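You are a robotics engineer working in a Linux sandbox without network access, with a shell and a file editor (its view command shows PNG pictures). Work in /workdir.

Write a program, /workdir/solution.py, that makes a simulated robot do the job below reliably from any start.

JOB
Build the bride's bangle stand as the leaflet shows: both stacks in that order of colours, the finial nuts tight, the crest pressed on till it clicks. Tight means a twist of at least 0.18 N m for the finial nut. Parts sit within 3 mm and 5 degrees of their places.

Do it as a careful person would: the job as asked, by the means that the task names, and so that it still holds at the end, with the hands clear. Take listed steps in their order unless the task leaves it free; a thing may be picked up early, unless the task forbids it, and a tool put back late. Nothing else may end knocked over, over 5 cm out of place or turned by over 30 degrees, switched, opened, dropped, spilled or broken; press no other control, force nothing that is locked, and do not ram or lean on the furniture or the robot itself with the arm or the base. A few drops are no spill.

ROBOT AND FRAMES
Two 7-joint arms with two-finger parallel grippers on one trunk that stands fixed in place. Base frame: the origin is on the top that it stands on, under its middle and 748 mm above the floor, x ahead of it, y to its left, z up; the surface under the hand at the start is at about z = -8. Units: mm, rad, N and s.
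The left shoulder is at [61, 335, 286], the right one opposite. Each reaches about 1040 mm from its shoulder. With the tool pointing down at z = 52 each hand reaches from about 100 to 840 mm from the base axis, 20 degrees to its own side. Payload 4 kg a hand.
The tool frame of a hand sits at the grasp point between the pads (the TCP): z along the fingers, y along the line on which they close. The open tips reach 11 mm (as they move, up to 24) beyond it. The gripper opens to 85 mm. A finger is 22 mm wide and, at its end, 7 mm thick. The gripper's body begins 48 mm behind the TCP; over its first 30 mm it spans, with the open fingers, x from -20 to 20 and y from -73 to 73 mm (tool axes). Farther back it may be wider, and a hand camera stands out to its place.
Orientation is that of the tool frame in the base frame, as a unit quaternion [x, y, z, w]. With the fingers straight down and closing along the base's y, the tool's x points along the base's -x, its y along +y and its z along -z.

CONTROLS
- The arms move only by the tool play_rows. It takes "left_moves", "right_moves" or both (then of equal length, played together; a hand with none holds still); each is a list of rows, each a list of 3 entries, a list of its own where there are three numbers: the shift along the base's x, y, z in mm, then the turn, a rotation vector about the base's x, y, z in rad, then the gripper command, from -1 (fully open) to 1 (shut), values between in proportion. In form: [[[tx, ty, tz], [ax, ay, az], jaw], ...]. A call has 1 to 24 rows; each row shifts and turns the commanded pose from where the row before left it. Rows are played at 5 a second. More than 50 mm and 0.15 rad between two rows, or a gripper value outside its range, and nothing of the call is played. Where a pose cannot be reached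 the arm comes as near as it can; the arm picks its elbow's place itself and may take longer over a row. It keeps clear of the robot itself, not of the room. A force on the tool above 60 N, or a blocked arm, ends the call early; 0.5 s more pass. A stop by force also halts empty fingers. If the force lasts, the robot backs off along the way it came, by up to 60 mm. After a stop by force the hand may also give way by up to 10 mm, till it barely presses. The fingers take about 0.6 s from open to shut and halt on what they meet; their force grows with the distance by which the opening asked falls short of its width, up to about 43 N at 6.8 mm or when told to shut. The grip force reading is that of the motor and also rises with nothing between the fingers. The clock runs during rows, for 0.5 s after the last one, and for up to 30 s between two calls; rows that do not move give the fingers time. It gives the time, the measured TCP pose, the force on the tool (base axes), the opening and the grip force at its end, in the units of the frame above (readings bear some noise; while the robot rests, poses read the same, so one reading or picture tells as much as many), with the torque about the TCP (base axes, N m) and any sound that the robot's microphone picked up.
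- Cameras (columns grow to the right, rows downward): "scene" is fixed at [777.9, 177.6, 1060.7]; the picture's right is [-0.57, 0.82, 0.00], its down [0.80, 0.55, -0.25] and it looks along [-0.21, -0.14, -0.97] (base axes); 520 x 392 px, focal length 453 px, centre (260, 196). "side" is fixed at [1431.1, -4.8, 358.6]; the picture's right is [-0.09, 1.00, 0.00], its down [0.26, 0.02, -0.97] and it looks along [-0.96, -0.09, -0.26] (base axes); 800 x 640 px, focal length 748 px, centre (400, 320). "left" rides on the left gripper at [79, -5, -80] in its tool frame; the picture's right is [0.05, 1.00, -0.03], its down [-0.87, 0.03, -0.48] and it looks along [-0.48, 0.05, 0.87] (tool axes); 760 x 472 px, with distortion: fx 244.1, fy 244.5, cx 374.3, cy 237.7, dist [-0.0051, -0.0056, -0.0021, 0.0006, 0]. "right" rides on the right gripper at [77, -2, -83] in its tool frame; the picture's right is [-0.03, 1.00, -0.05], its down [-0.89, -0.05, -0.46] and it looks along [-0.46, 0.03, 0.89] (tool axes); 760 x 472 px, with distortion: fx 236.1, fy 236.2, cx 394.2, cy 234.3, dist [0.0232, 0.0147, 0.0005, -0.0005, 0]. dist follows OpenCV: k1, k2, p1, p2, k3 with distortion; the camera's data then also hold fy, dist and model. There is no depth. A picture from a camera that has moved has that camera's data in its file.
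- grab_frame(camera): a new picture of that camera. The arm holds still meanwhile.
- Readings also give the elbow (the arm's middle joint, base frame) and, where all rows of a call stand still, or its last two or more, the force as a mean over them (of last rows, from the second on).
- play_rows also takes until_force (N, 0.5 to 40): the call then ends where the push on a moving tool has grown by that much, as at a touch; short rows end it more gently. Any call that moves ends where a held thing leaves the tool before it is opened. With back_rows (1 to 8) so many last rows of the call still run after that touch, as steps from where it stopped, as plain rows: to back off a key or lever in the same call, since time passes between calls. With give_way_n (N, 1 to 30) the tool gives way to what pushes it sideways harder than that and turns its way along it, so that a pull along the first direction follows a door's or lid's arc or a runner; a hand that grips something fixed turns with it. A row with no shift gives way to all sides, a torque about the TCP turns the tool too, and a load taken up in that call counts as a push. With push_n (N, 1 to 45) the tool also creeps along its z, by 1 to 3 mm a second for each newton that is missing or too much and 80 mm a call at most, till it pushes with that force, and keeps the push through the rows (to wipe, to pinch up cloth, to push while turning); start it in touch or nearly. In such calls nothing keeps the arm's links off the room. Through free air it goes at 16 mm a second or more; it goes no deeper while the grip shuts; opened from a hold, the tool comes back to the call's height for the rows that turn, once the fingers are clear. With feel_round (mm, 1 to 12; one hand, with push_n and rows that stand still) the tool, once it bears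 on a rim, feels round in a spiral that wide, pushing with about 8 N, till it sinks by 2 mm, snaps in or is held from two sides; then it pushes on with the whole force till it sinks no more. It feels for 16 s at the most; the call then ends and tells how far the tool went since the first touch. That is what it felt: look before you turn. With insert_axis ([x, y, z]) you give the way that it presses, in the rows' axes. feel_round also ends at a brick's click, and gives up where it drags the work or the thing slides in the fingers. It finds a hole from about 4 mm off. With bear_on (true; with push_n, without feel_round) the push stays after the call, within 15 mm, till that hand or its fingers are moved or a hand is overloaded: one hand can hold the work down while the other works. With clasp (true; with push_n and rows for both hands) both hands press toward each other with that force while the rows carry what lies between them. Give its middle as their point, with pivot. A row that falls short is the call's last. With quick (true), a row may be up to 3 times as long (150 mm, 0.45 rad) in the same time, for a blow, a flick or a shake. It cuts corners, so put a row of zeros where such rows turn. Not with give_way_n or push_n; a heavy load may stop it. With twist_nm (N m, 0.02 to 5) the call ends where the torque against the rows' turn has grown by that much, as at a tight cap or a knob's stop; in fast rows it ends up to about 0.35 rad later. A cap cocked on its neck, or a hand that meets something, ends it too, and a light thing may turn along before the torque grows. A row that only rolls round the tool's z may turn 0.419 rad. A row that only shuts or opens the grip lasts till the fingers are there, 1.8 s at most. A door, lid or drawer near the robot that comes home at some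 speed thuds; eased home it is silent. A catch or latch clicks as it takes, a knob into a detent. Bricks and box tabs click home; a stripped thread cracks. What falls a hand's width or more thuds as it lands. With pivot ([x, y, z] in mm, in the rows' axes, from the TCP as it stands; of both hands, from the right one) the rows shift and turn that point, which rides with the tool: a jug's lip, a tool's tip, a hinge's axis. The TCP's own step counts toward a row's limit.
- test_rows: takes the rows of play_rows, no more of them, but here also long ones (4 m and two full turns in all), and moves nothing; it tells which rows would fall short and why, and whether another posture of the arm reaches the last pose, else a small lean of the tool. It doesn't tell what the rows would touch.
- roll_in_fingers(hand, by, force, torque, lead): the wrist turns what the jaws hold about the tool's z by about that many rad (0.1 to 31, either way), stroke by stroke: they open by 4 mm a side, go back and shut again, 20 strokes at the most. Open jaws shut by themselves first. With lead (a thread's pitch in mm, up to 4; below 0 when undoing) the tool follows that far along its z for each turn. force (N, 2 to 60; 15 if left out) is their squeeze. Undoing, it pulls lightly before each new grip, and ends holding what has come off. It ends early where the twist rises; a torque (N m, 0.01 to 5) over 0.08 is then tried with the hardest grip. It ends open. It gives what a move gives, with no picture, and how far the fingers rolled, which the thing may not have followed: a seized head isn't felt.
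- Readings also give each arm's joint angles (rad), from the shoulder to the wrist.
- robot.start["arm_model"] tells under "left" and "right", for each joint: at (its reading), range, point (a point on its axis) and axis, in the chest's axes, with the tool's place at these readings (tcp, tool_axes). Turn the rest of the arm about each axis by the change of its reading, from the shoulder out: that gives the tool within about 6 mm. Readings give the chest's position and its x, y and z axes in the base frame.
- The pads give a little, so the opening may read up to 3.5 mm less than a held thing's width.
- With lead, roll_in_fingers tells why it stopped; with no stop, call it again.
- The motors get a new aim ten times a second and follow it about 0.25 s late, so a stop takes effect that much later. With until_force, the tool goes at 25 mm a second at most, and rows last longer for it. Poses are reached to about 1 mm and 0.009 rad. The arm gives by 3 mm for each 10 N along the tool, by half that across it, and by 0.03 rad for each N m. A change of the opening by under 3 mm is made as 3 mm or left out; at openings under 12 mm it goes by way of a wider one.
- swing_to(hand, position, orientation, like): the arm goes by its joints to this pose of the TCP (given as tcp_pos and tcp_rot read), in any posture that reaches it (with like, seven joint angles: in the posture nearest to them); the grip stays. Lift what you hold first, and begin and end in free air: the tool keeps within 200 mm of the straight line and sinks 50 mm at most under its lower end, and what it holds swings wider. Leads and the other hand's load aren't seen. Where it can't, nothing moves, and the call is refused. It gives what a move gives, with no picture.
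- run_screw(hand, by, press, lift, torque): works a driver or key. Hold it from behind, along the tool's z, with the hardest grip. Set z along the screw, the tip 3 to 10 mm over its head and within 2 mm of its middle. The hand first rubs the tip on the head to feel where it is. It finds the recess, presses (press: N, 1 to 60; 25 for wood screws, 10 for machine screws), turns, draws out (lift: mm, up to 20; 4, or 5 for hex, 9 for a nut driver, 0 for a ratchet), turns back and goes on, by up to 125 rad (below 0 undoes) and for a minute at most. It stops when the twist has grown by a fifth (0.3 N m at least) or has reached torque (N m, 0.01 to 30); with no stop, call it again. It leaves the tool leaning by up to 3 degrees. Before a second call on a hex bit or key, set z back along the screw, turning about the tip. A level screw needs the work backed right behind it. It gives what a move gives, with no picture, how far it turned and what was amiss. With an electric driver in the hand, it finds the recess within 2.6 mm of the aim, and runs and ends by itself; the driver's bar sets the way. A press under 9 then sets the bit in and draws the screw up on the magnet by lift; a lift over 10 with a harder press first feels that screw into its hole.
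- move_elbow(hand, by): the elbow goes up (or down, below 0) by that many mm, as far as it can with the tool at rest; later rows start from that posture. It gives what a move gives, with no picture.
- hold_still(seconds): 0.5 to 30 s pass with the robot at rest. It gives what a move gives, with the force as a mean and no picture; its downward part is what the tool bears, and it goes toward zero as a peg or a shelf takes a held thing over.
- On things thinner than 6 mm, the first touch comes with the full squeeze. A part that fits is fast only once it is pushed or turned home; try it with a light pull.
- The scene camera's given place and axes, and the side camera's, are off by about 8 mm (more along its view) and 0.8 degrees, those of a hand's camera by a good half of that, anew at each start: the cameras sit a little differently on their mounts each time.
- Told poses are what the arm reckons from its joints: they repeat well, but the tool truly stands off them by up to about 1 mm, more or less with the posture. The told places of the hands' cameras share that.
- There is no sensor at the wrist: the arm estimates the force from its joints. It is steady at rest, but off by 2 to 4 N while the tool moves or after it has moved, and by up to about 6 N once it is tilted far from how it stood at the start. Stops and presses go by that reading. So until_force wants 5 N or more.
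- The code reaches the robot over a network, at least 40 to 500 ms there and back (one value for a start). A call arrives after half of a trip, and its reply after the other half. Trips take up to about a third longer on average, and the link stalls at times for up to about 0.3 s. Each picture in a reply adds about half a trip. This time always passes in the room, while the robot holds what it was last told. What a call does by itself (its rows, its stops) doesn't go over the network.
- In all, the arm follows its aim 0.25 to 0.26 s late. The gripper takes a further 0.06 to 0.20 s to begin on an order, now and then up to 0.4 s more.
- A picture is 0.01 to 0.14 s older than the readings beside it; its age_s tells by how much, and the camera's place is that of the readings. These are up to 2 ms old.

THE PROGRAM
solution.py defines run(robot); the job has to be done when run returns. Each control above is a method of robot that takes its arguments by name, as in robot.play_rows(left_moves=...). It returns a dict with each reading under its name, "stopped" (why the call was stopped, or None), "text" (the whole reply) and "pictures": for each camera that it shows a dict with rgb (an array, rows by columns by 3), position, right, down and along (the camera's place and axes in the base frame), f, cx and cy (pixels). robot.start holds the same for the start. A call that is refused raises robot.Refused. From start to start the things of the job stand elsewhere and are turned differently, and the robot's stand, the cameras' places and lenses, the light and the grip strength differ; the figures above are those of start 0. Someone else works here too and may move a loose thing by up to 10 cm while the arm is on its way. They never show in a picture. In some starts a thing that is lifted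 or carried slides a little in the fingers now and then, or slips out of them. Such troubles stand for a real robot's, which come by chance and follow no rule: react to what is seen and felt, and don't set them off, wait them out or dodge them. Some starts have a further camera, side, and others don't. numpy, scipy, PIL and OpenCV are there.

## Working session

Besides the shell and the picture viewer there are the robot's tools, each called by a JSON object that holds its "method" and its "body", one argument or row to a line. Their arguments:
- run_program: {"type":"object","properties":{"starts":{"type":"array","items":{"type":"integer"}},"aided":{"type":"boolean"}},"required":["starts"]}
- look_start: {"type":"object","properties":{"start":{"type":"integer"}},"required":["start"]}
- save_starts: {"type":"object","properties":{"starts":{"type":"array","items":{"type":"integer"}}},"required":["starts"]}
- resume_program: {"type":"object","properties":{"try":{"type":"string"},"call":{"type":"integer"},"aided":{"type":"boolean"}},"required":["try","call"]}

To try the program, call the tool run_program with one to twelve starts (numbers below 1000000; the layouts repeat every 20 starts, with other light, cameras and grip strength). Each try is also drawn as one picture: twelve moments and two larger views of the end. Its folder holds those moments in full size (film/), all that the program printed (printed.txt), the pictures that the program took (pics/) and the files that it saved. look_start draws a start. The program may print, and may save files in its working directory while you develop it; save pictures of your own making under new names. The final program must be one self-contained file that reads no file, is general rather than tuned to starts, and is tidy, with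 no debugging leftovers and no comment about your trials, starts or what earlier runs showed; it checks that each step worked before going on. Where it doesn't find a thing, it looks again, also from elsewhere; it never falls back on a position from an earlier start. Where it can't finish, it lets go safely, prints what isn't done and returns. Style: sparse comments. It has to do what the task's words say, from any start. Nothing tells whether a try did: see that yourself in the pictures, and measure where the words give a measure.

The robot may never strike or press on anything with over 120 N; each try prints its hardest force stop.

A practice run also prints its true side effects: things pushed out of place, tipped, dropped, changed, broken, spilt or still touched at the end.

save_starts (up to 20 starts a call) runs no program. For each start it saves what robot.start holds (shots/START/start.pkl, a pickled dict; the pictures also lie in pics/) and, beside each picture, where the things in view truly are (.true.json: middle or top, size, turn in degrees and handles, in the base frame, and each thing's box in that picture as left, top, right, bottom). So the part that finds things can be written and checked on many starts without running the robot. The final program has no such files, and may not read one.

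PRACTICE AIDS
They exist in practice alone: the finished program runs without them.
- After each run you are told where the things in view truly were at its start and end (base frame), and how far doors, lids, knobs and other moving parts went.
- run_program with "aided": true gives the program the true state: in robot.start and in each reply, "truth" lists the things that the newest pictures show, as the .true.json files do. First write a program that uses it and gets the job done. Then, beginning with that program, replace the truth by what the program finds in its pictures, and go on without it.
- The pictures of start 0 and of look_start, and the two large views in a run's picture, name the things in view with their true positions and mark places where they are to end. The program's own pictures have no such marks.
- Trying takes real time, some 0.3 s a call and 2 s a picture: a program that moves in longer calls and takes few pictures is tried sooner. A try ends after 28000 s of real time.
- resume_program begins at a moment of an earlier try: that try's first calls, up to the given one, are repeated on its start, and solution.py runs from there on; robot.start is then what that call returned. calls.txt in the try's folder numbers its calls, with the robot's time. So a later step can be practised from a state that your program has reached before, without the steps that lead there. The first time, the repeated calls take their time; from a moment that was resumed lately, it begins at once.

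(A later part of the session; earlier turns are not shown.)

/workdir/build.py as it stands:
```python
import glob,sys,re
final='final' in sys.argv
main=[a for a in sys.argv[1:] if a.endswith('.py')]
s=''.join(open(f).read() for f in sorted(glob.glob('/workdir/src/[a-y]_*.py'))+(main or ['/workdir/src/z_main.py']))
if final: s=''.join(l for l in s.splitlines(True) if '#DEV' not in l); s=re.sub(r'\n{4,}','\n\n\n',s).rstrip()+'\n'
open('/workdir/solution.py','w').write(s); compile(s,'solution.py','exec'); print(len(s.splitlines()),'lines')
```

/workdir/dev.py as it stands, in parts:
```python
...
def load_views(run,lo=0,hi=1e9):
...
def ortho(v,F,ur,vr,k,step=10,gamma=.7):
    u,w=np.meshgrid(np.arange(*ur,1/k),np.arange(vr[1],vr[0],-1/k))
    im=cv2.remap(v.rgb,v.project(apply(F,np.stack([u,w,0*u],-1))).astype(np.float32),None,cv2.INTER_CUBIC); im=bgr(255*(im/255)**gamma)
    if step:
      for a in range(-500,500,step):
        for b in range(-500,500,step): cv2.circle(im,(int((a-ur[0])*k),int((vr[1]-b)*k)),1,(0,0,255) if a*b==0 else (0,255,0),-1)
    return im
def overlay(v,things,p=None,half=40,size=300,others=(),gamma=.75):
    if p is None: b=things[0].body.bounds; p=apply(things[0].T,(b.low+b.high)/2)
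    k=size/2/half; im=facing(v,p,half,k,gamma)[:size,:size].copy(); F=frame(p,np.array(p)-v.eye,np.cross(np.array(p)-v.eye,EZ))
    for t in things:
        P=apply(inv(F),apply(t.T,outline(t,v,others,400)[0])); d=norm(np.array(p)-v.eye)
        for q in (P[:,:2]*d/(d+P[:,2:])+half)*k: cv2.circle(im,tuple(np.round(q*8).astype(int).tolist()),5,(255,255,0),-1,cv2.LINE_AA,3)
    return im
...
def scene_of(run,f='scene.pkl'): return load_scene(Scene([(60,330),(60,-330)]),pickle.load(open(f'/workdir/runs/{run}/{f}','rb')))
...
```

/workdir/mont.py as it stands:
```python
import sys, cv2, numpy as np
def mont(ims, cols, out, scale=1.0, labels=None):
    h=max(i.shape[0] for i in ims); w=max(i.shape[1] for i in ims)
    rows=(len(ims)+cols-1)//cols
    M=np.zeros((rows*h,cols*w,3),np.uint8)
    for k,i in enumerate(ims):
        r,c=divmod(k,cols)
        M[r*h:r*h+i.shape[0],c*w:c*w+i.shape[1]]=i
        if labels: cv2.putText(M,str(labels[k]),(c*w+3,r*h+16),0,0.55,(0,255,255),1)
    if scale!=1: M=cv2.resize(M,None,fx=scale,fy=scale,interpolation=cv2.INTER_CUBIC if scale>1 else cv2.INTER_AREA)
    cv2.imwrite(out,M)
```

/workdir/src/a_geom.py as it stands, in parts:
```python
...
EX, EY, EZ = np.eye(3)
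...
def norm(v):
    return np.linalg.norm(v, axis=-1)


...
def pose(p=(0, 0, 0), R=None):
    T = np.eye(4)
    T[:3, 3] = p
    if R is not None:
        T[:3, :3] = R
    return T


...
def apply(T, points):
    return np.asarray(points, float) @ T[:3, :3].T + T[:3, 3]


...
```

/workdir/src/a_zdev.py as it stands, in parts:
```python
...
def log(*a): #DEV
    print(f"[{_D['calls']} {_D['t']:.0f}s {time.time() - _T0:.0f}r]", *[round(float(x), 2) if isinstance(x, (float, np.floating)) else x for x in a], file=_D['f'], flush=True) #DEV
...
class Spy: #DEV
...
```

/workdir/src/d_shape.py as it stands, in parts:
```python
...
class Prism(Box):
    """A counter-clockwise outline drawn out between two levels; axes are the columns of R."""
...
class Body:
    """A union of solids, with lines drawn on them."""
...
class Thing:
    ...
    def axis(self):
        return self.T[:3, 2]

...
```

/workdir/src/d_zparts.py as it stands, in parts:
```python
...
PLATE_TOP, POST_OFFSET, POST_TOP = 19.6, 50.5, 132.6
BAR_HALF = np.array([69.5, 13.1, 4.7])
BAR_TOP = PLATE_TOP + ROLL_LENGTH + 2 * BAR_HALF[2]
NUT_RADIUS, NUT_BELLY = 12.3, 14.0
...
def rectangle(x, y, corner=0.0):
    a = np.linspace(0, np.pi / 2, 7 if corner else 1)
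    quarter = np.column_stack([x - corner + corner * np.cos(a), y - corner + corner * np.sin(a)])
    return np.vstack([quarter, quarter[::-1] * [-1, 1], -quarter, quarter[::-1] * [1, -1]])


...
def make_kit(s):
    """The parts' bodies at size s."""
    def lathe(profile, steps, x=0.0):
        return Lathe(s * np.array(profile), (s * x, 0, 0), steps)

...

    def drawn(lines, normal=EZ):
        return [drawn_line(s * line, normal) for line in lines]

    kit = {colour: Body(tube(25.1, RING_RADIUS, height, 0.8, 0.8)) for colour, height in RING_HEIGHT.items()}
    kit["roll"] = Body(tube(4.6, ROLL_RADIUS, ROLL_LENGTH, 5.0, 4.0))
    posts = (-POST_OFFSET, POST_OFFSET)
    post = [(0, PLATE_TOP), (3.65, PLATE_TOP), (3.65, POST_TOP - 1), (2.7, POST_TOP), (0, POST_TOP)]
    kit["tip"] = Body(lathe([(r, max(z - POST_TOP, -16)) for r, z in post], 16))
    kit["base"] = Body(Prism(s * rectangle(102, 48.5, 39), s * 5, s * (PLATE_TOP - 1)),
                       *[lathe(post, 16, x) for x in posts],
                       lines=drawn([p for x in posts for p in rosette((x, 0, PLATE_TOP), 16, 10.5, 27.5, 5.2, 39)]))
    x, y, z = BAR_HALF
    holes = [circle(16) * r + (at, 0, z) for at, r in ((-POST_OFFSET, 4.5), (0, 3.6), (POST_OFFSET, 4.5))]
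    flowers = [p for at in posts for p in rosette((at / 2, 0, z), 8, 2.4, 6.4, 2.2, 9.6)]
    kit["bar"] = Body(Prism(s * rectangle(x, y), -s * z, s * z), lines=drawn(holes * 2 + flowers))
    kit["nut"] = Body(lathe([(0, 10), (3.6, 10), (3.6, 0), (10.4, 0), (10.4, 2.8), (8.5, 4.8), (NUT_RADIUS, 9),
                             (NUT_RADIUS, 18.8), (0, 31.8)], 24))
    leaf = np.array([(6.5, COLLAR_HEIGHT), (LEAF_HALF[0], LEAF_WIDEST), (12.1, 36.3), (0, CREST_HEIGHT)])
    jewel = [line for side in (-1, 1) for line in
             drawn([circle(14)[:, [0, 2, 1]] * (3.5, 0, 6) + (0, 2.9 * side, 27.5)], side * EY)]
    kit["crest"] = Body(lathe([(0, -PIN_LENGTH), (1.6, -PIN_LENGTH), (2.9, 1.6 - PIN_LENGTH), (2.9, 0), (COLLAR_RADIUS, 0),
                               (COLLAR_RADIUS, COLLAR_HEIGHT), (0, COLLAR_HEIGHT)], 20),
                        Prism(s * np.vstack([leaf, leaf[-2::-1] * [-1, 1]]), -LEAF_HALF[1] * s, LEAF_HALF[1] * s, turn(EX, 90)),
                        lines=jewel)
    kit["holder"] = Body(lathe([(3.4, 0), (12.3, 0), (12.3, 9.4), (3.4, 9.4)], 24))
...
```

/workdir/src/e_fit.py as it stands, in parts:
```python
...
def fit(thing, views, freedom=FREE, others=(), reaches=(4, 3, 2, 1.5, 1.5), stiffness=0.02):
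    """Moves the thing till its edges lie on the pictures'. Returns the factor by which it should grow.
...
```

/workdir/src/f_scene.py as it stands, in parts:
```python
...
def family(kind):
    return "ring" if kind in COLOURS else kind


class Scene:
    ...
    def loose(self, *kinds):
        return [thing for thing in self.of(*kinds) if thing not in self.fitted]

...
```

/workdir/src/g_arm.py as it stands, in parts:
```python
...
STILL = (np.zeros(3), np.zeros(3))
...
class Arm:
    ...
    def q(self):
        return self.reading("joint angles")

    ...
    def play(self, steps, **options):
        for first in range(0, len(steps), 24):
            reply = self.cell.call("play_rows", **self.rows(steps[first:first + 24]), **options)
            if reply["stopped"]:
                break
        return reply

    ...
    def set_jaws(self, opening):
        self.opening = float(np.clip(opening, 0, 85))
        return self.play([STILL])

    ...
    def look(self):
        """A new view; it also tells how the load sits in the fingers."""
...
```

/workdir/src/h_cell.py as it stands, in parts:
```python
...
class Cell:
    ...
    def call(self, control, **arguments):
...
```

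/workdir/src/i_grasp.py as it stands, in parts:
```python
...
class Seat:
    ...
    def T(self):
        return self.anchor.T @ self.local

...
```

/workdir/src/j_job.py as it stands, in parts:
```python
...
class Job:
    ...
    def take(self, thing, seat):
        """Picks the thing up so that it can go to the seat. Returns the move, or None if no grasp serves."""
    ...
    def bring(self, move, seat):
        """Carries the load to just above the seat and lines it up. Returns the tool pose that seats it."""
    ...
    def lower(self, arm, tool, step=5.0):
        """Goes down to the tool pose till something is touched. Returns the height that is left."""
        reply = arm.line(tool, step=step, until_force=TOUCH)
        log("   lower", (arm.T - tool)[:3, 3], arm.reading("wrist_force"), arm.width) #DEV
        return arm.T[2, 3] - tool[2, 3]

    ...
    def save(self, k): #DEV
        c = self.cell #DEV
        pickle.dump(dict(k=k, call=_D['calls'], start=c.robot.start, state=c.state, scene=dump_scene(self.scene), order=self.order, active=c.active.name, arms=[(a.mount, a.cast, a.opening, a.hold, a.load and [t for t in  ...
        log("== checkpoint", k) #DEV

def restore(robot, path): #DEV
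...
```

View /workdir/runs/006_start22/film.png

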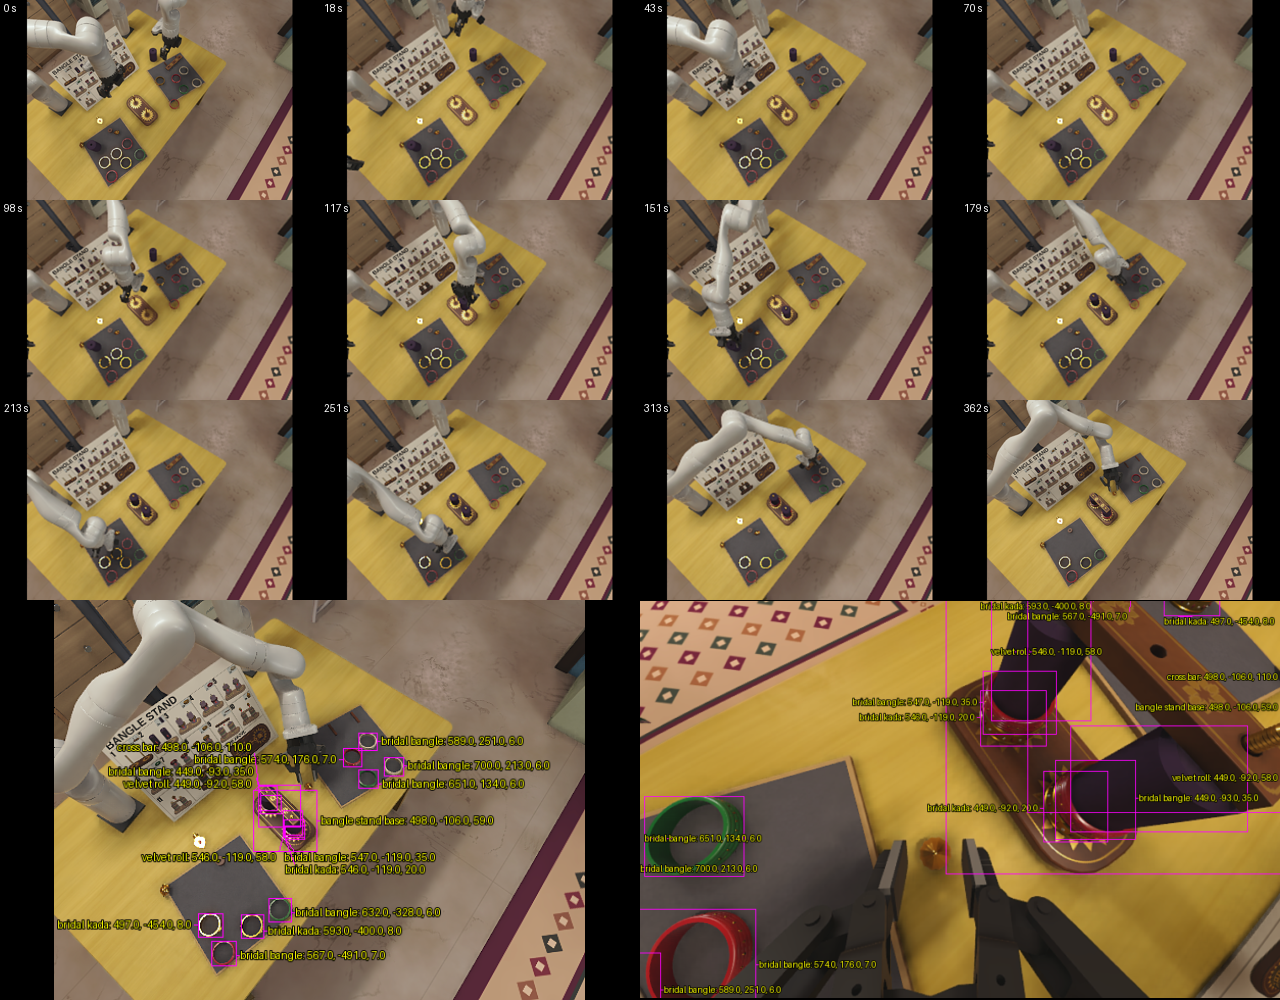

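```bash
cd /workdir && grep -v "  seen\|glide\|swing dq" runs/006_start23/log.txt | cut -c1-420 | grep -v "plan\|icon" | tail -62; tail -30 runs/006_start23/replies.txt | cut -c1-400
```

```text
[138 236s 212r]    lower [-0.05 -0.23 -0.07] [ 0.4  2.2 -1. ] 48.1
[139 242s 220r]    lower [-0.2   0.3   0.84] [-0.2  2.  -0.2] 48.1
[144 248s 225r]    confirm True 0.67 [-0.29  0.06 -0.58] 0.32
[144 248s 225r] == checkpoint 2
[153 264s 238r]    grip gold 58.67 58.5 35.1 [0.15 0.34 0.49] [-0.3  0.7  2.1]
[158 270s 247r]    hold gold 0.68 [-0.59  0.21 -0.21] [ 0.15 -0.39  0.  ] 0.67 [-1.38  0.09  0.61] [ 0.21 -1.04 -0.  ] 
[161 274s 251r]    hold gold 0.63 [-0.03 -0.37 -0.09] [ 0.06 -0.54 -0.  ] 0.63 [ 0.04 -0.39 -0.17] [ 0.05 -0.51 -0.  ] 
[161 274s 251r]    base 0.5 [-0.42  0.32 -0.07] 0.23
[166 281s 257r]    early 48.0
[167 285s 262r]    lower [-0.11  0.26 -0.88] [-1.4  1.3  0.7] 58.5
[172 291s 267r]    confirm True 0.47 [0.14 0.56 0.14] 0.67
[172 291s 267r] == checkpoint 3
[180 305s 278r]    grip gold 58.67 59.2 35.4 [-0.5  -0.14 -0.03] [0.5 0.9 3. ]
[185 312s 288r]    hold gold 0.63 [-0.24 -0.6  -0.11] [-0.14 -0.68  0.03] 0.62 [-0.39 -0.65  0.03] [-0.15 -0.77  0.04] 
[187 314s 291r]    hold gold 0.53 [-0.49  0.5  -0.37] [-0.02  0.86  0.  ] 0.55 [-0.92  0.31  0.01] [-0.08  0.71  0.02] 
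[187 314s 291r]    base 0.46 [ 0.61  0.21 -0.08] 0.07
[189 318s 294r]    early 36.0
[190 322s 300r]    STOP play_rows stopped in row 17 (left hand): the force on the tool changed by as much as was asked; the commanded pose now lies on the row's line, as far along as the tool got
[190 322s 300r]    lower [-0.64  0.22  5.61] [1.  0.1 3.7] 59.2
[195 328s 307r]    confirm True 0.37 [-0.07 -1.   -0.6 ] 2.01
[195 328s 307r] == checkpoint 4
[205 344s 320r]    grip red 58.67 57.7 34.8 [-0.12 -0.27 -0.44] [0.  0.9 4.1]
[210 351s 329r]    hold red 0.67 [-0.02 -0.27  0.12] [ 0.08 -0.22  0.  ] 0.67 [-0.22 -0.28  0.41] [ 0.05 -0.42 -0.  ] 
[212 353s 333r]    hold red 0.64 [-0.    0.49 -0.11] [ 0.2  -0.57 -0.  ] 0.64 [-0.18  0.46  0.16] [ 0.15 -0.92  0.01] 
[212 353s 333r]    base 0.48 [-0.14 -0.43 -0.02] 0.16
[217 360s 341r]    early 33.0
[218 364s 345r]    lower [ 0.16  0.36 -0.72] [1.7 0.8 1.9] 57.7
[223 370s 350r]    confirm True 0.5 [0.98 1.07 0.43] 1.42
[223 370s 350r] == checkpoint 5
[234 389s 363r]    grip red 58.67 59.2 35.5 [0.46 0.12 0.58] [1.1 1.3 1.1]
[239 396s 371r]    hold red 0.58 [ 0.79 -0.34  0.32] [ 0.04 -0.98  0.  ] 0.57 [ 1.16 -0.26  0.66] [-0.04 -2.78 -0.  ] 
[241 398s 375r]    hold red 0.62 [0.64 0.47 0.06] [-0.09 -0.86 -0.  ] 0.62 [ 1.44  0.55 -0.83] [-0.12 -0.26 -0.  ] 
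[241 398s 375r]    base 0.5 [ 0.05  0.05 -0.11] 0.16
[243 402s 378r]    early 30.0
[244 406s 383r]    lower [-0.2   0.26  0.54] [-0.9  1.3  1.1] 59.2
[249 412s 388r]    confirm True 0.5 [-0.1   0.71  0.33] 1.16
[249 412s 388r] == checkpoint 6
[263 437s 406r]    grip bar 26.78 28.1 28.9 [0.71 0.71 0.6 ] [-1.   1.7  3.6]
[269 445s 417r]    hold bar 0.32 [-0.01  0.4   0.12] [0.04 0.05 0.18] 0.34 [-1.44  0.22  1.91] [ 0.02 -0.23  0.08] 
[272 448s 421r]    hold bar 0.31 [0.02 0.01 0.06] [-0.06 -0.   -0.13] 0.4 [-2.12 -0.86  3.63] [-0.11 -1.2  -0.26] SLID
[272 448s 421r]    base 0.47 [ 0.13 -0.18 -0.01] 0.03
[278 457s 432r]    STOP play_rows stopped in row 5 (left hand): the force on the tool changed by as much as was asked; the commanded pose now lies on the row's line, as far along as the tool got
[278 457s 432r]    lower [0.49 0.04 5.37] [-1.2  0.3  2.4] 28.1
[279 463s 450r]    STOP play_rows stopped in row 3 (left hand): it sank and bears again, or is held from two sides; the commanded pose is now the measured one
[279 463s 450r]    feel  1.564, -1.504]
right_elbow: [115.2, -370.0, 701.0]
left joints allow a turn about the tool's z of: [3.665, -4.538]
the left tool went since the first touch: [-2.1, 1.7, -5.6]
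chest position: [-0.1, -0.1, 285.8]
chest axes: [[1.0, 0.0, 0.0], [0.0, 1.0, 0.0], [0.0, 0.0, 1.0]]
stopped in row 3 (left hand): it sank and bears again, or is held from two sides; the commanded pose is now the measured one
[280 464s 455r]    STOP play_rows stopped in row 3 (left hand): the force on the tool changed by as much as was asked; the commanded pose now lies on the row's line, as far along as the tool got
[280 464s 455r]    lower [ 0.1  -0.2  10.89] [-0.6  1.9  1.8] 28.1
[280 464s 455r] Traceback (most recent call last):
  File "solution.py", line 2203, in run
    f(*a); job.save(k+1)
    ~^^^^
  File "solution.py", line 2168, in fit_bar
    raise Trouble("the bar does not go down the posts")
<run_path>.Trouble: the bar does not go down the posts

[280 464s 455r] 38.7 346412
right_grip_force: 0.1
right_joint angles: [-0.553, 0.161, 0.037, 1.415, -0.005, 1.564, -1.504]
right_elbow: [115.2, -370.0, 701.0]
left joints allow a turn about the tool's z of: [3.665, -4.538]
the left tool went since the first touch: [-2.1, 1.7, -5.6]
chest position: [-0.1, -0.1, 285.8]
chest axes: [[1.0, 0.0, 0.0], [0.0, 1.0, 0.0], [0.0, 0.0, 1.0]]
stopped in row 3 (left hand): it sank and bears again, or is held from two sides; the commanded pose is now the measured one
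# 280 play_rows {'left_moves': (4, array([  0.  ,   0.  , -10.99]), 0.5580782020091916), 'until_force': 7.0} 
 t: 464.3
left_tcp_pos: [412.9, 123.0, 147.6]
left_tcp_rot: [0.87, -0.465, -0.144, -0.08]
left_wrist_force: [-0.6, 1.9, 1.8]
left_ft_torque: [-0.17, -0.04, 0.06]
left_width: 28.1
left_grip_force: 35.2
left_joint angles: [0.363, 0.675, -0.417, 1.562, 0.353, 1.3, 0.089]
left_elbow: [306.1, 242.9, 616.0]
right_tcp_pos: [379.9, -539.9, 390.2]
right_tcp_rot: [-0.501, 0.866, -0.001, 0.0]
right_wrist_force: [-1.0, 0.1, 0.2]
right_ft_torque: [-0.03, -0.11, -0.12]
right_width: 85.1
right_grip_force: 0.0
right_joint angles: [-0.553, 0.161, 0.037, 1.415, -0.005, 1.564, -1.504]
right_elbow: [115.2, -370.0, 701.0]
left joints allow a turn about the tool's z of: [3.665, -4.538]
chest position: [-0.1, -0.1, 285.8]
chest axes: [[1.0, 0.0, 0.0], [0.0, 1.0, 0.0], [0.0, 0.0, 1.0]]
stopped in row 3 (left hand): the force on the tool changed by as much as was asked; the commanded pose now lies on the row's line, as far along as the tool got
```

View /workdir/runs/006_start23/film.png

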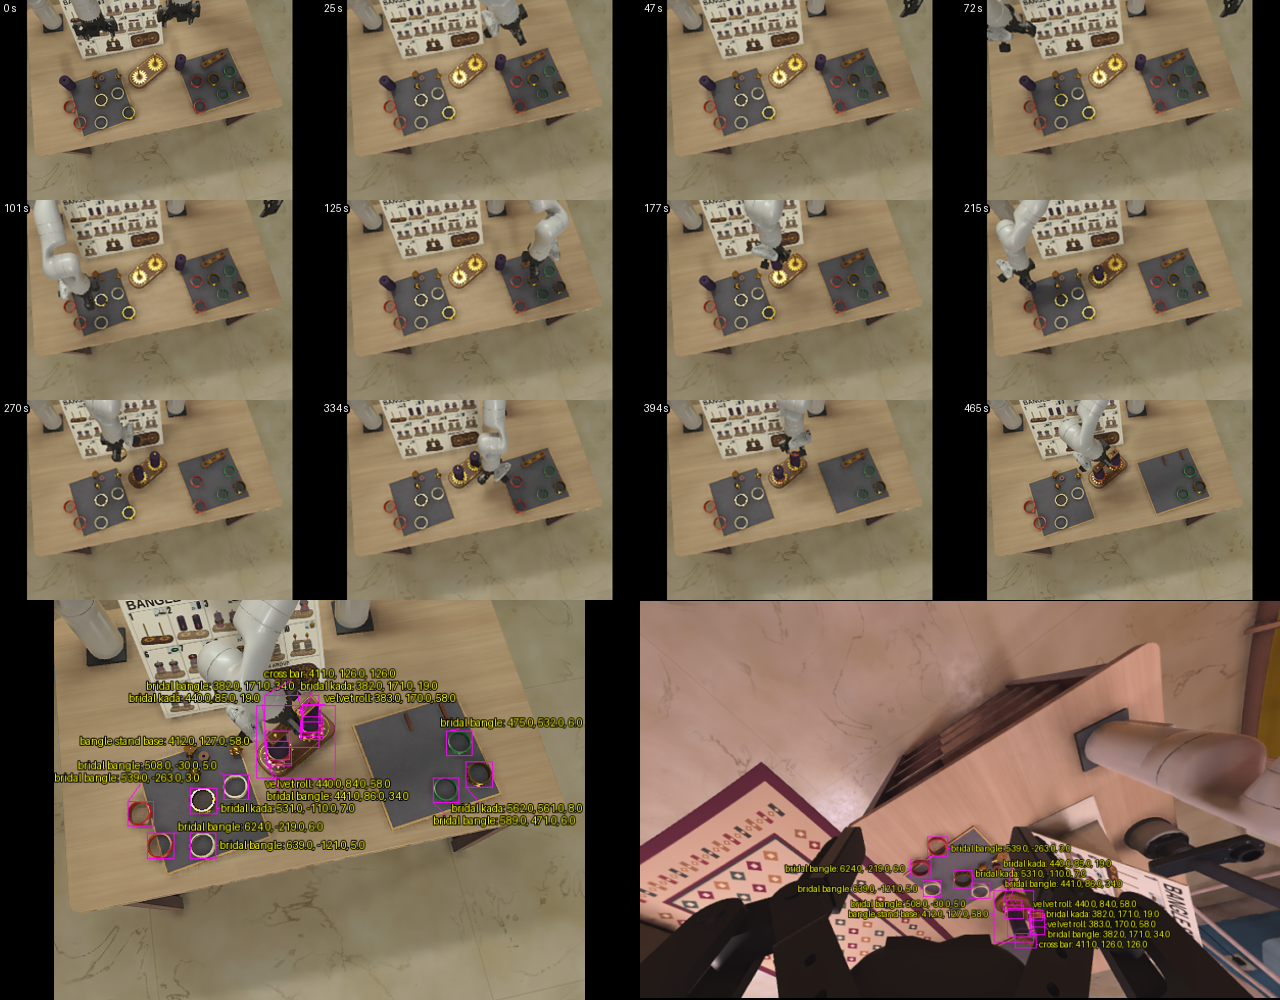

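```bash
cd /workdir && grep "bar" runs/006_start23/log.txt | cut -c1-260; grep "bar" runs/006_start22/log.txt | grep seen| cut -c1-260; cat > ov.py <<'E'
# ov.py RUN kind lo hi [half] : overlays of things of that kind (as logged with the NEXT view) 
from dev import *
run,kind,lo,hi=sys.argv[1],sys.argv[2],int(sys.argv[3]),int(sys.argv[4]); half=float(sys.argv[5]) if len(sys.argv)>5 else 50; size=int(sys.argv[6]) if len(sys.argv)>6 else 400
V=load_views(run,lo,hi); ims=[];lab=[]
for n,v in V.items():
    r=v.rec; kit=make_kit(r['size']); th=[Thing(k,kit[k],T) for k,T in r['things'] if k in kit]
    held=[Thing(r['load'],kit[r['load']],r['T']@r['hold'])] if r['load'] else []
    c=[t for t in held+th if kind in(t.kind,family(t.kind))]
    if not c: continue
    t=min(c,key=lambda t:norm(t.middle-apply(r['T'],60*EZ)))
    near=[t]+[o for o in held+th if o is not t and norm(o.middle-t.middle)<half+o.reach]
    ims.append(overlay(v,near,t.middle,half,size)); lab.append(n)
mont(ims,min(len(ims),max(1,1300//size)),'v/a.png',labels=lab); print(r['size'])
E
python3 ov.py 006_start23 bar 250 280 85 430
```

```text
[81 130s 113r]   seen bar [401.07 466.4   11.49] [-0.09 -0.03  1.  ] q 0.66 foot 15.15 [0.26 0.25 4.57] 0.29 4
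[81 130s 113r]   seen bar [392.01 485.58  11.02] [-0.08 -0.04  1.  ] q 0.41 foot 14.92 [0.26 0.21 4.54] 0.3 3
[81 130s 113r]   seen bar [422.88 420.28  12.77] [-0.11 -0.05  0.99] q 0.39 foot 16.31 [0.16 0.12 4.57] 0.36 4
[84 150s 128r] ['gold', 'red', 'white', 'green', 'red', 'gold'] {'roll': 2, 'ring': 12, 'bar': 1, 'crest': 1, 'holder': 1, 'nut': 2}
[249 412s 388r]    plan bar left cost 2.31 slack 15.0 take [399.31 465.7   31.71] [0.9  0.42 0.09] 5.36 leave 0.0 q [ 0.15  0.52  0.71  2.17 -0.67  0.57 -0.95] [0.52 0.39 0.   1.85 0.   0.91 0.46]
[254 420s 394r]   seen bar [402.06 466.7   11.82] [-0.25 -0.12  0.96] q 0.58 foot 12.89 [0.29 0.24 4.34] 0.28 2
[254 420s 394r]    plan bar left cost 3.5 slack 15.0 take [398.14 460.31  33.53] [-0.88 -0.39 -0.27] 25.79 leave 20.0 q [0.   0.46 0.   2.28 1.01 0.53 0.17] [0.62 0.61 0.   1.52 0.12 1.34 0.31]
[260 431s 402r]   seen bar [401.86 466.46  10.89] [-0.25 -0.12  0.96] q 0.53 foot 12.51 [0.27 0.22 4.25] 0.28 2
[260 431s 402r]    plan bar left cost 3.27 slack 15.0 take [397.79 460.19  32.6 ] [-0.87 -0.4  -0.28] 25.51 leave 20.0 q [-0.    0.46  0.    2.29  1.02  0.51  0.16] [ 0.62  0.61 -0.    1.52  0.12  1.34  0.31]
[263 437s 406r]    grip bar 26.78 28.1 28.9 [0.71 0.71 0.6 ] [-1.   1.7  3.6]
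[269 445s 417r]    hold bar 0.32 [-0.01  0.4   0.12] [0.04 0.05 0.18] 0.34 [-1.44  0.22  1.91] [ 0.02 -0.23  0.08] 
[272 448s 421r]    hold bar 0.31 [0.02 0.01 0.06] [-0.06 -0.   -0.13] 0.4 [-2.12 -0.86  3.63] [-0.11 -1.2  -0.26] SLID
  File "solution.py", line 2168, in fit_bar
    raise Trouble("the bar does not go down the posts")
<run_path>.Trouble: the bar does not go down the posts
[79 82s 90r]   seen bar [505.6  271.03  11.64] [-0.09  0.02  1.  ] q 0.65 foot 13.87 [0.26 0.16 4.6 ] 0.25 3
[79 82s 90r]   seen bar [500.85 251.4   10.69] [-0.1   0.06  0.99] q 0.36 foot 10.47 [0.24 0.14 4.62] 0.4 4
[79 82s 90r]   seen bar [509.66 290.89  11.01] [-0.11  0.04  0.99] q 0.39 foot 12.31 [0.26 0.16 4.56] 0.33 3
[255 307s 324r]   seen bar [506.57 270.85  11.32] [ 0. -0.  1.] q 0.58 foot 14.74 [0.27 0.19 4.27] 0.24 2
[276 330s 353r]   seen bar [ 498.18 -105.75  110.34] [-0. -0.  1.] q 0.49 foot 113.82 [0.3  0.31 4.43] 0.37 1
1.0222013898705862
```

View /workdir/v/a.png

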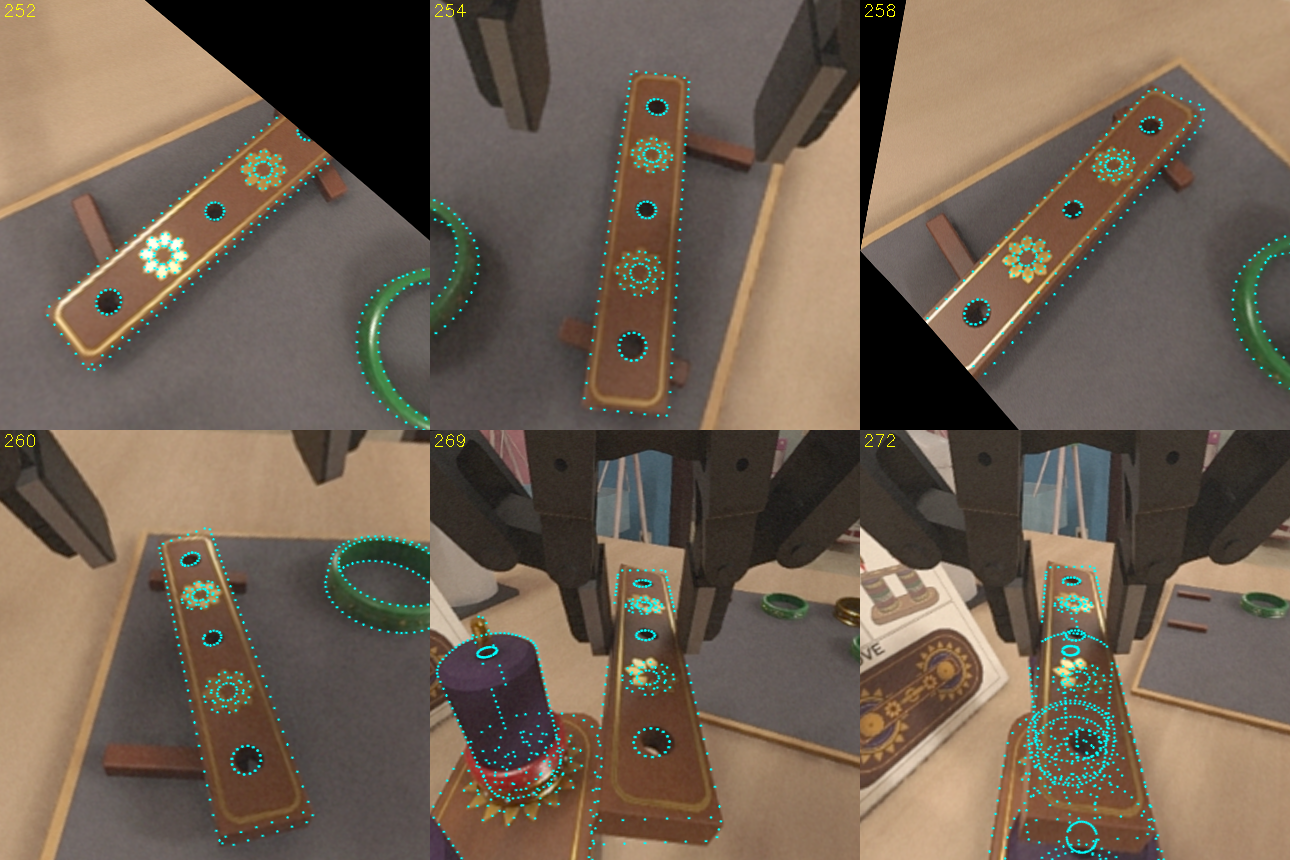

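```bash
cd /workdir && cat > exp/e4.py <<'E'
def short(r): return ' | '.join(l for l in r['text'].splitlines() if not l.startswith(('left_','chest','right_joint','right_elbow')))
def run(robot):
    job=restore(Spy(robot),'/workdir/runs/006_start22/ck_8_297.pkl'); c=job.cell; S=c.scene
    try:
        nut=max(S.loose('nut'),key=lambda t:t.axis[2])
        seat=job.seat(POST_OFFSET,BAR_TOP,POST_TOP-BAR_TOP)
        nut,move=job.take(nut,seat); arm=move.arm
        tool=job.bring(move,seat); job.save(9)
        log('left',job.lower(arm,tool,2)); arm.look(); job.save(10)
        for k in range(4):
            r=c.call('roll_in_fingers',hand=arm.name,by=20,force=15,torque=0.25,lead=1.25); log(short(r)); log(arm.T[:3,3]-tool[:3,3]); arm.load=None; arm.look()
            if r['stopped']: break
    except Exception: log(traceback.format_exc()); print(traceback.format_exc()[-400:])
E
python3 build.py exp/e4.py
```

```text
2209 lines
```

{"method": "resume_program", "body": {
  "try": "006_start22",
  "call": 297,
  "aided": true
}}

```text
start 22: the program ran to its end; ended at 548 s after 29 calls; force stops 0; side effects: the hand isn't clear of bs bar; picture: runs/007_start22/film.png
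truly, at the start (base frame, mm): bangle stand base middle [499.0, -107.0, 59.0], turned 165.0 degrees; velvet roll middle [409.0, -415.0, 47.0], turned -150.0 degrees; bridal kada middle [523.0, -388.0, 8.0], turned 120.0 degrees; bridal bangle middle [541.0, -315.0, 7.0], turned -142.0 degrees; bridal bangle middle [700.0, 213.0, 6.0], turned 18.0 degrees; bridal bangle middle [632.0, -328.0, 6.0], turned 11.0 degrees; bridal bangle middle [574.0, 176.0, 7.0], turned -128.0 degrees; bridal kada middle [593.0, -400.0, 8.0], turned -110.0 degrees; velvet roll middle [371.0, 234.0, 39.0], turned 92.0 degrees; bridal kada middle [497.0, 109.0, 8.0], turned 20.0 degrees; bridal bangle middle [567.0, -491.0, 7.0], turned -28.0 degrees; bridal bangle middle [589.0, 251.0, 6.0], turned -147.0 degrees; bridal bangle middle [651.0, 134.0, 6.0], turned 65.0 degrees; bridal bangle middle [648.0, 21.0, 4.0], turned 160.0 degrees; bridal kada middle [497.0, -454.0, 8.0], turned 58.0 degrees; cross bar middle [506.0, 271.0, 12.0], turned -103.0 degrees
truly, at the end (base frame, mm): bangle stand base middle [497.0, -108.0, 59.0], turned 163.0 degrees; velvet roll middle [448.0, -93.0, 58.0], turned -46.0 degrees; bridal kada middle [448.0, -92.0, 20.0], turned 163.0 degrees; bridal bangle middle [545.0, -122.0, 35.0], turned -130.0 degrees; bridal bangle middle [700.0, 213.0, 6.0], turned 18.0 degrees; bridal bangle middle [632.0, -328.0, 6.0], turned 11.0 degrees; bridal bangle middle [574.0, 176.0, 7.0], turned -128.0 degrees; bridal kada middle [593.0, -400.0, 8.0], turned -110.0 degrees; velvet roll middle [545.0, -122.0, 58.0], turned -176.0 degrees; bridal kada middle [544.0, -121.0, 20.0], turned -53.0 degrees; bridal bangle middle [567.0, -491.0, 7.0], turned -28.0 degrees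; bridal bangle middle [589.0, 251.0, 6.0], turned -147.0 degrees; bridal bangle middle [651.0, 134.0, 6.0], turned 65.0 degrees; bridal bangle middle [448.0, -93.0, 35.0], turned 97.0 degrees; bridal kada middle [497.0, -454.0, 8.0], turned 58.0 degrees; cross bar middle [497.0, -107.0, 110.0], turned -17.0 degrees
```

```bash
cd /workdir && grep -v "glide\|swing dq" runs/007_start22/log.txt | cut -c1-700
```

```text
[297 0s 304r]    plan nut right cost 1.49 slack 15.0 take [509.42  18.69  22.67] [-0.94 -0.34 -0.  ] 0.26 leave 0.0 q [ 0.66  0.83  0.    1.34  0.01  0.97 -1.89] [ 0.55  0.48 -0.    1.68  0.    0.99 -1.78]
[302 367s 309r]   seen nut [508.71  18.85   8.67] [-0.03 -0.05  1.  ] q 0.51 foot 0.55 [0.36 0.69 4.53] 0.94 2
[302 367s 309r]    plan nut right cost 1.4 slack 15.0 take [508.33  18.23  21.87] [-0.87 -0.5  -0.05] 3.18 leave 0.0 q [ 0.65  0.8   0.    1.42 -0.03  0.87 -1.68] [ 0.55  0.48 -0.    1.68  0.    0.99 -1.6 ]
[306 373s 313r]    grip nut 24.77 25.1 43.5 [0.57 1.07 0.13] [0.6 1.9 1.2]
[311 377s 320r]    hold nut 0.5 [-0.07  0.01 -0.02] [-0.05 -0.17 -0.  ] 0.58 [ 8.68  0.02 -6.08] [ -0.01 -21.01  -0.  ] SLID
[313 379s 323r]    hold nut 0.34 [0.09 0.09 0.08] [-0.01 -0.09 -0.  ] 0.45 [-9.    0.1   6.45] [-0.04 21.24 -0.01] SLID
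[313 379s 323r]    base 0.48 [ 0.2   0.13 -0.03] 0.07
[318 384s 329r] == checkpoint 9
[319 386s 335r]    STOP play_rows stopped in row 7 (right hand): the force on the tool changed by as much as was asked; the commanded pose now lies on the row's line, as far along as the tool got
[319 386s 335r]    lower [-0.34 -0.7   4.84] [-2.2  0.7  0.7] 24.8
[319 386s 335r] left 4.84
[320 386s 336r]    hold nut 0.49 [-0.25 -0.36 -0.15] [-0.01 -0.44 -0.  ] 0.53 [ 8.31 -0.27 -6.11] [ -0.03 -21.08  -0.01] 
[320 386s 336r] == checkpoint 10
[321 449s 484r] t: 448.6 | right_tcp_pos: [448.8, -92.9, 147.3] | right_tcp_rot: [0.007, 1.0, -0.003, 0.006] | right_wrist_force: [-2.7, 1.7, 1.6] | right_mean force: [-2.58, 1.54, 1.46] | right_ft_torque: [-0.27, -0.27, -0.06] | right_width: 38.1 | right_grip_force: 0.1 | fingers rolled: 14.661 | strokes: 6
[321 449s 484r] [-0.04 -1.    1.94]
[323 508s 621r] t: 507.9 | right_tcp_pos: [447.7, -92.9, 145.8] | right_tcp_rot: [0.013, 1.0, -0.01, 0.006] | right_wrist_force: [-1.3, 0.7, -1.2] | right_mean force: [-1.41, 0.73, -1.28] | right_ft_torque: [-0.09, -0.09, -0.04] | right_width: 38.1 | right_grip_force: 0.1 | fingers rolled: 12.566 | strokes: 5
[323 508s 621r] [-1.14 -1.    0.44]
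[325 548s 707r]    STOP roll_in_fingers the twist at the wrist rose to the torque asked for
[325 548s 707r] t: 547.9 | right_tcp_pos: [448.4, -92.9, 144.8] | right_tcp_rot: [-0.2, 0.98, -0.005, 0.001] | right_wrist_force: [-1.4, -0.1, -0.6] | right_mean force: [-1.69, 0.27, -0.5] | right_ft_torque: [0.05, -0.21, -0.05] | right_width: 37.2 | right_grip_force: 0.0 | fingers rolled: 5.812 | strokes: 4 | stopped: the twist at the wrist rose to the torque asked for
[325 548s 707r] [-0.44 -1.   -0.56]
```

```bash
cd /workdir && ls runs/007_start22/pics | head -30; python3 ov.py 007_start22 nut 0 400 28 320
```

```text
336_right.json
336_right.png
338_right.json
338_right.png
348_right.json
348_right.png
350_right.json
350_right.png
357_right.json
357_right.png
360_right.json
360_right.png
363_right.json
363_right.png
366_right.json
366_right.png
1.0070821207948133
```

View /workdir/v/a.png

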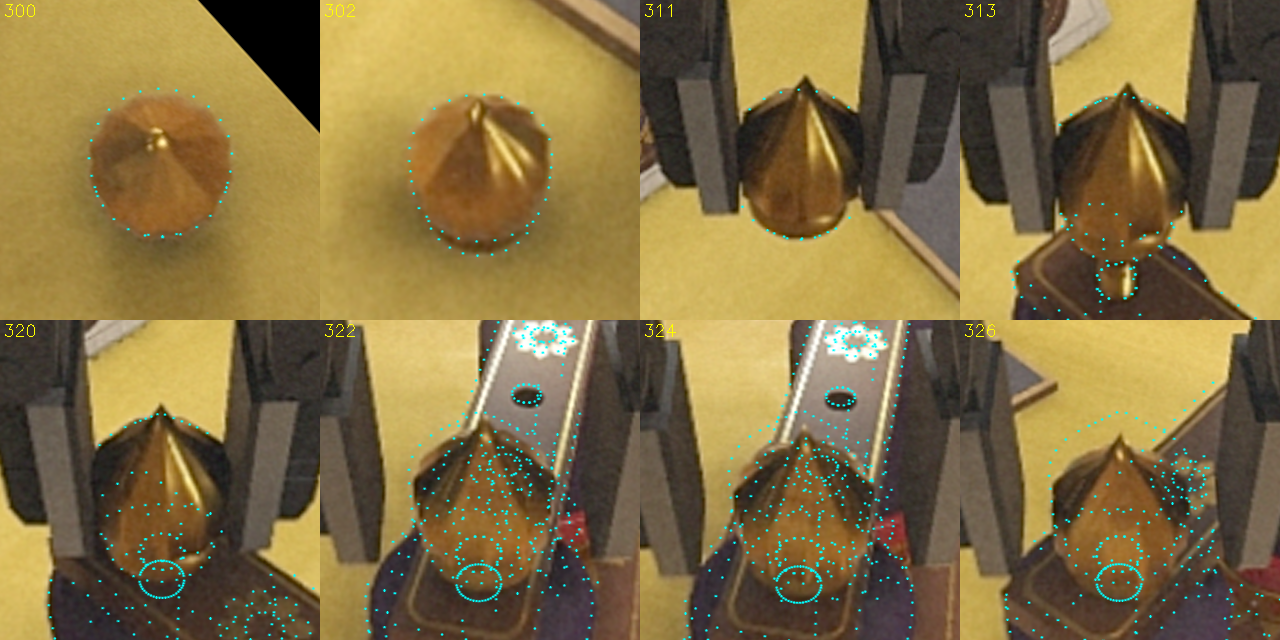

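```bash
cd /workdir && python3 ov.py 006_start22 nut 277 300 22 430; cp v/a.png v/b.png; cat > t15.py <<'E'
from dev import *
V=load_views('006_start22',250,256); S=scene_of('006_start22','ck_7_276.pkl') if 0 else None
v=list(V.values()); r=v[-1].rec; kit=make_kit(r['size']); bar=[Thing(k,kit[k],T) for k,T in r['things'] if k=='bar'][0]
fit(bar,v); print(bar.axis,bar.quality); s=r['size']
F=bar.T@pose(BAR_HALF[2]*s*EZ); F[:3,:3]*=s
mont([ortho(x,F,(-75,75),(-18,18),8.5,step=5) for x in v]+[cv2.imread('v/b.png')],1,'v/a.png')
E
python3 t15.py
```

```text
1.0070821207948133
[ 0. -0.  1.] 0.5791681284407723
```

View /workdir/v/a.png

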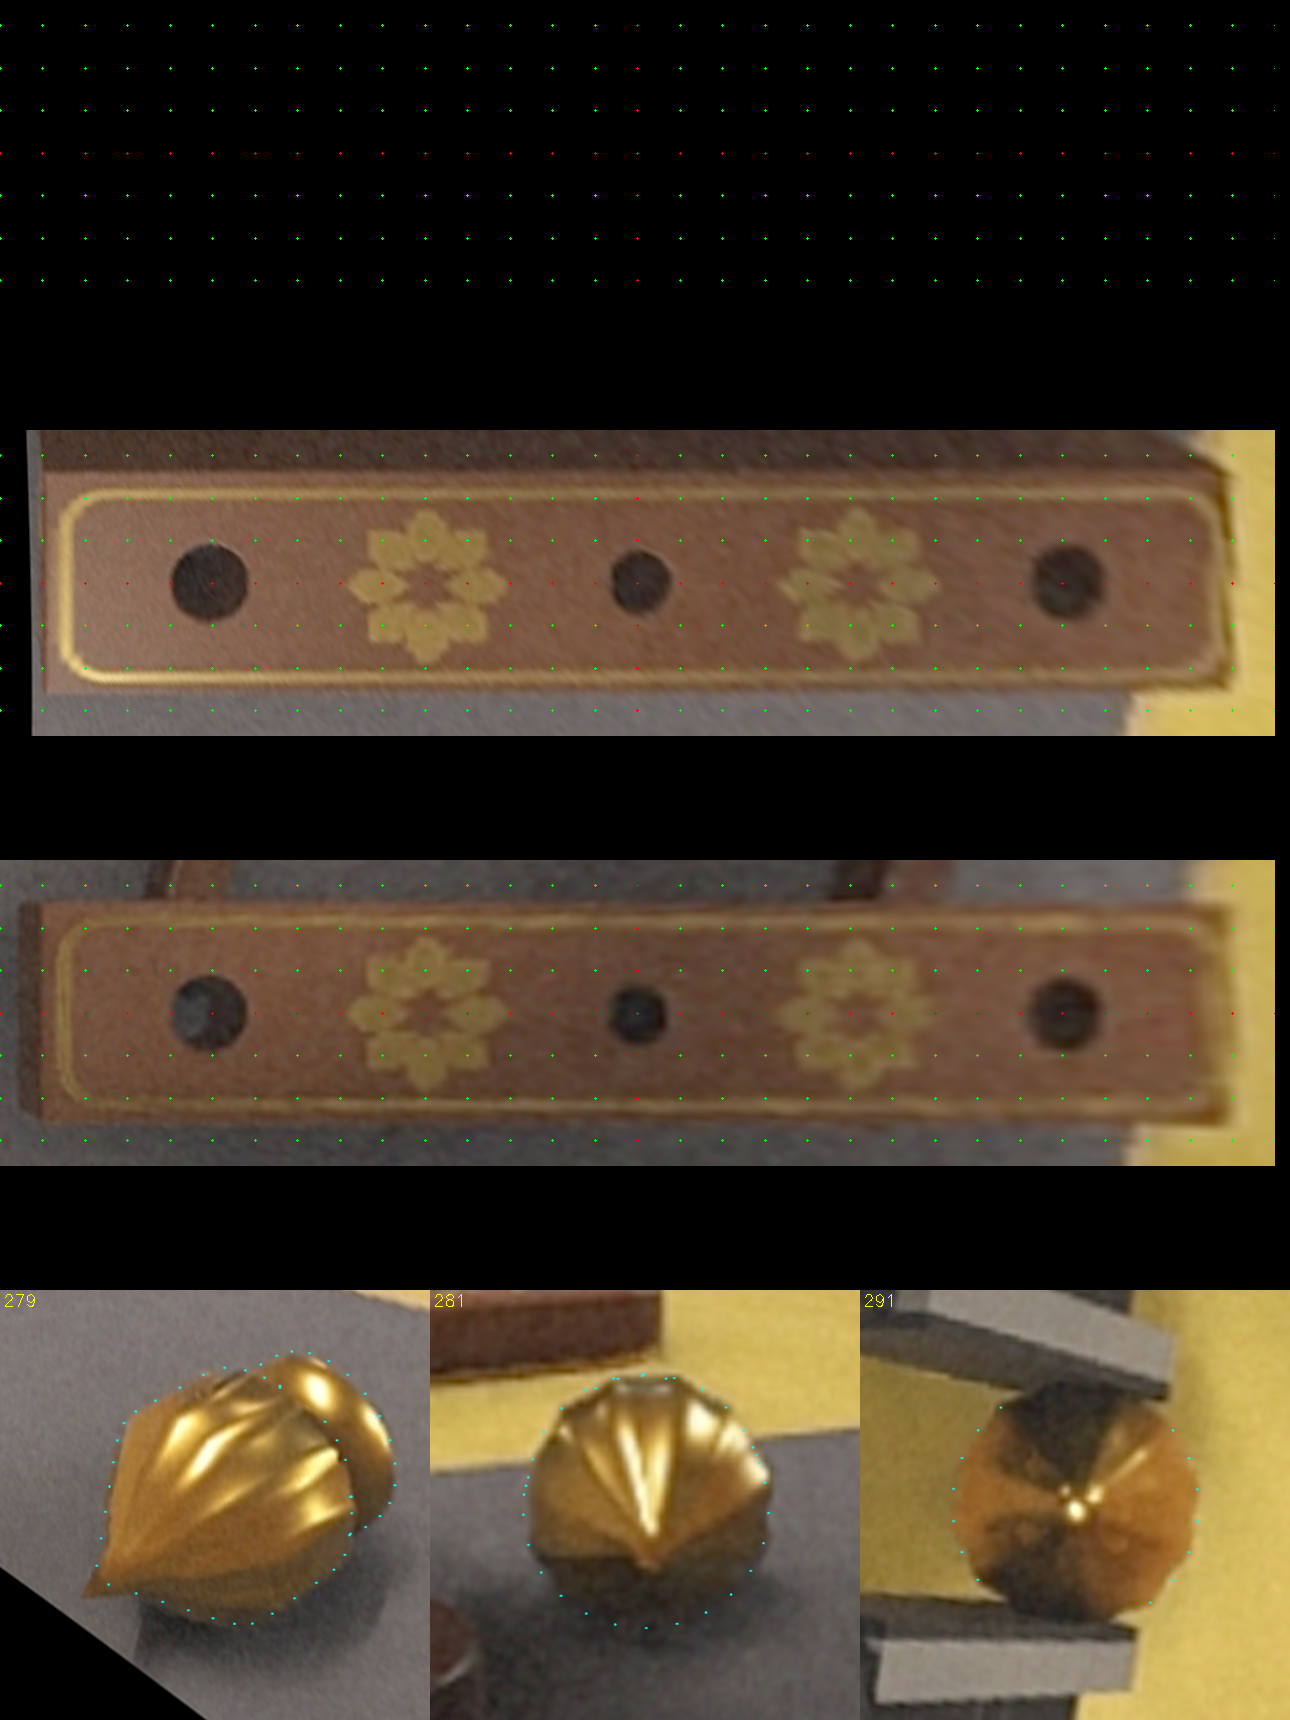

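```bash
cd /workdir && python3 - <<'E'
import re
p='src/d_zparts.py'; s=open(p).read()
s=s.replace("""    kit["bar"] = Body(Prism(s * rectangle(x, y), -s * z, s * z), lines=drawn(holes * 2 + flowers))""",
"""    inlay = [np.insert(rectangle(x - inset, y - inset, 7 - inset), 2, z, 1) for inset in (1.5, 2.9)]
    kit["bar"] = Body(Prism(s * rectangle(x, y), -s * z, s * z), lines=drawn(holes * 4 + flowers + inlay))""")
s=s.replace("(NUT_RADIUS, 18.8), (0, 31.8)], 24))","(NUT_RADIUS, 18.8), (2.3, 29.5), (0, 34.3)], 24))")
s=s.replace("""    kit["tip"] = Body(lathe([(r, max(z - POST_TOP, -16)) for r, z in post], 16))\n""","")
open(p,'w').write(s)
E
cat > exp/e4.py <<'E'
def short(r): return ' | '.join(l for l in r['text'].splitlines() if not l.startswith(('left_','chest','right_joint a','right_elbow','right_tcp','right_wrist','right_width','right_grip','t:')))
def run(robot):
    job=restore(Spy(robot),'/workdir/runs/006_start22/ck_8_297.pkl'); c=job.cell; S=c.scene
    try:
        nut=max(S.loose('nut'),key=lambda t:t.axis[2])
        seat=job.seat(POST_OFFSET,BAR_TOP,POST_TOP-BAR_TOP)
        nut,move=job.take(nut,seat); arm=move.arm
        tool=job.bring(move,seat); job.save(9)
        log('left',job.lower(arm,tool,2)); arm.look(); arm.load=None
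        def yaw(): return np.arctan2(arm.T[1,0],arm.T[0,0])
        def spin(a,step,dz=0,**k):
            n=int(abs(a)/step)+1; y0=yaw(); q0=arm.q[6]
            r=arm.play([(np.append((tool-arm.T)[:2,3],dz)/n,-EZ*a/n)]*n+[STILL]*2,**k)
            d=arm.q[6]-q0; d+=(y0-yaw()-d+np.pi)%(2*np.pi)-np.pi
            log('spin',a,d,(arm.T-tool)[:3,3],arm.q[6],short(r)); return d,r
        tot=0
        for k in range(14):
            d,r=spin(3.1,0.149,-0.6,twist_nm=0.12); tot+=d; log('tot',tot)
            if r['stopped']: break
            arm.set_jaws(36); spin(-3.1,0.149); arm.look(); arm.set_jaws(21)
        arm.look(); arm.set_jaws(36); arm.look(); spin(-1,0.149); arm.set_jaws(10); job.save(10)
        for k in range(14): spin(0.04,0.02)
        arm.set_jaws(36); arm.look()
    except Exception: log(traceback.format_exc()); print(traceback.format_exc()[-400:])
E
python3 build.py exp/e4.py
```

```text
2220 lines
```

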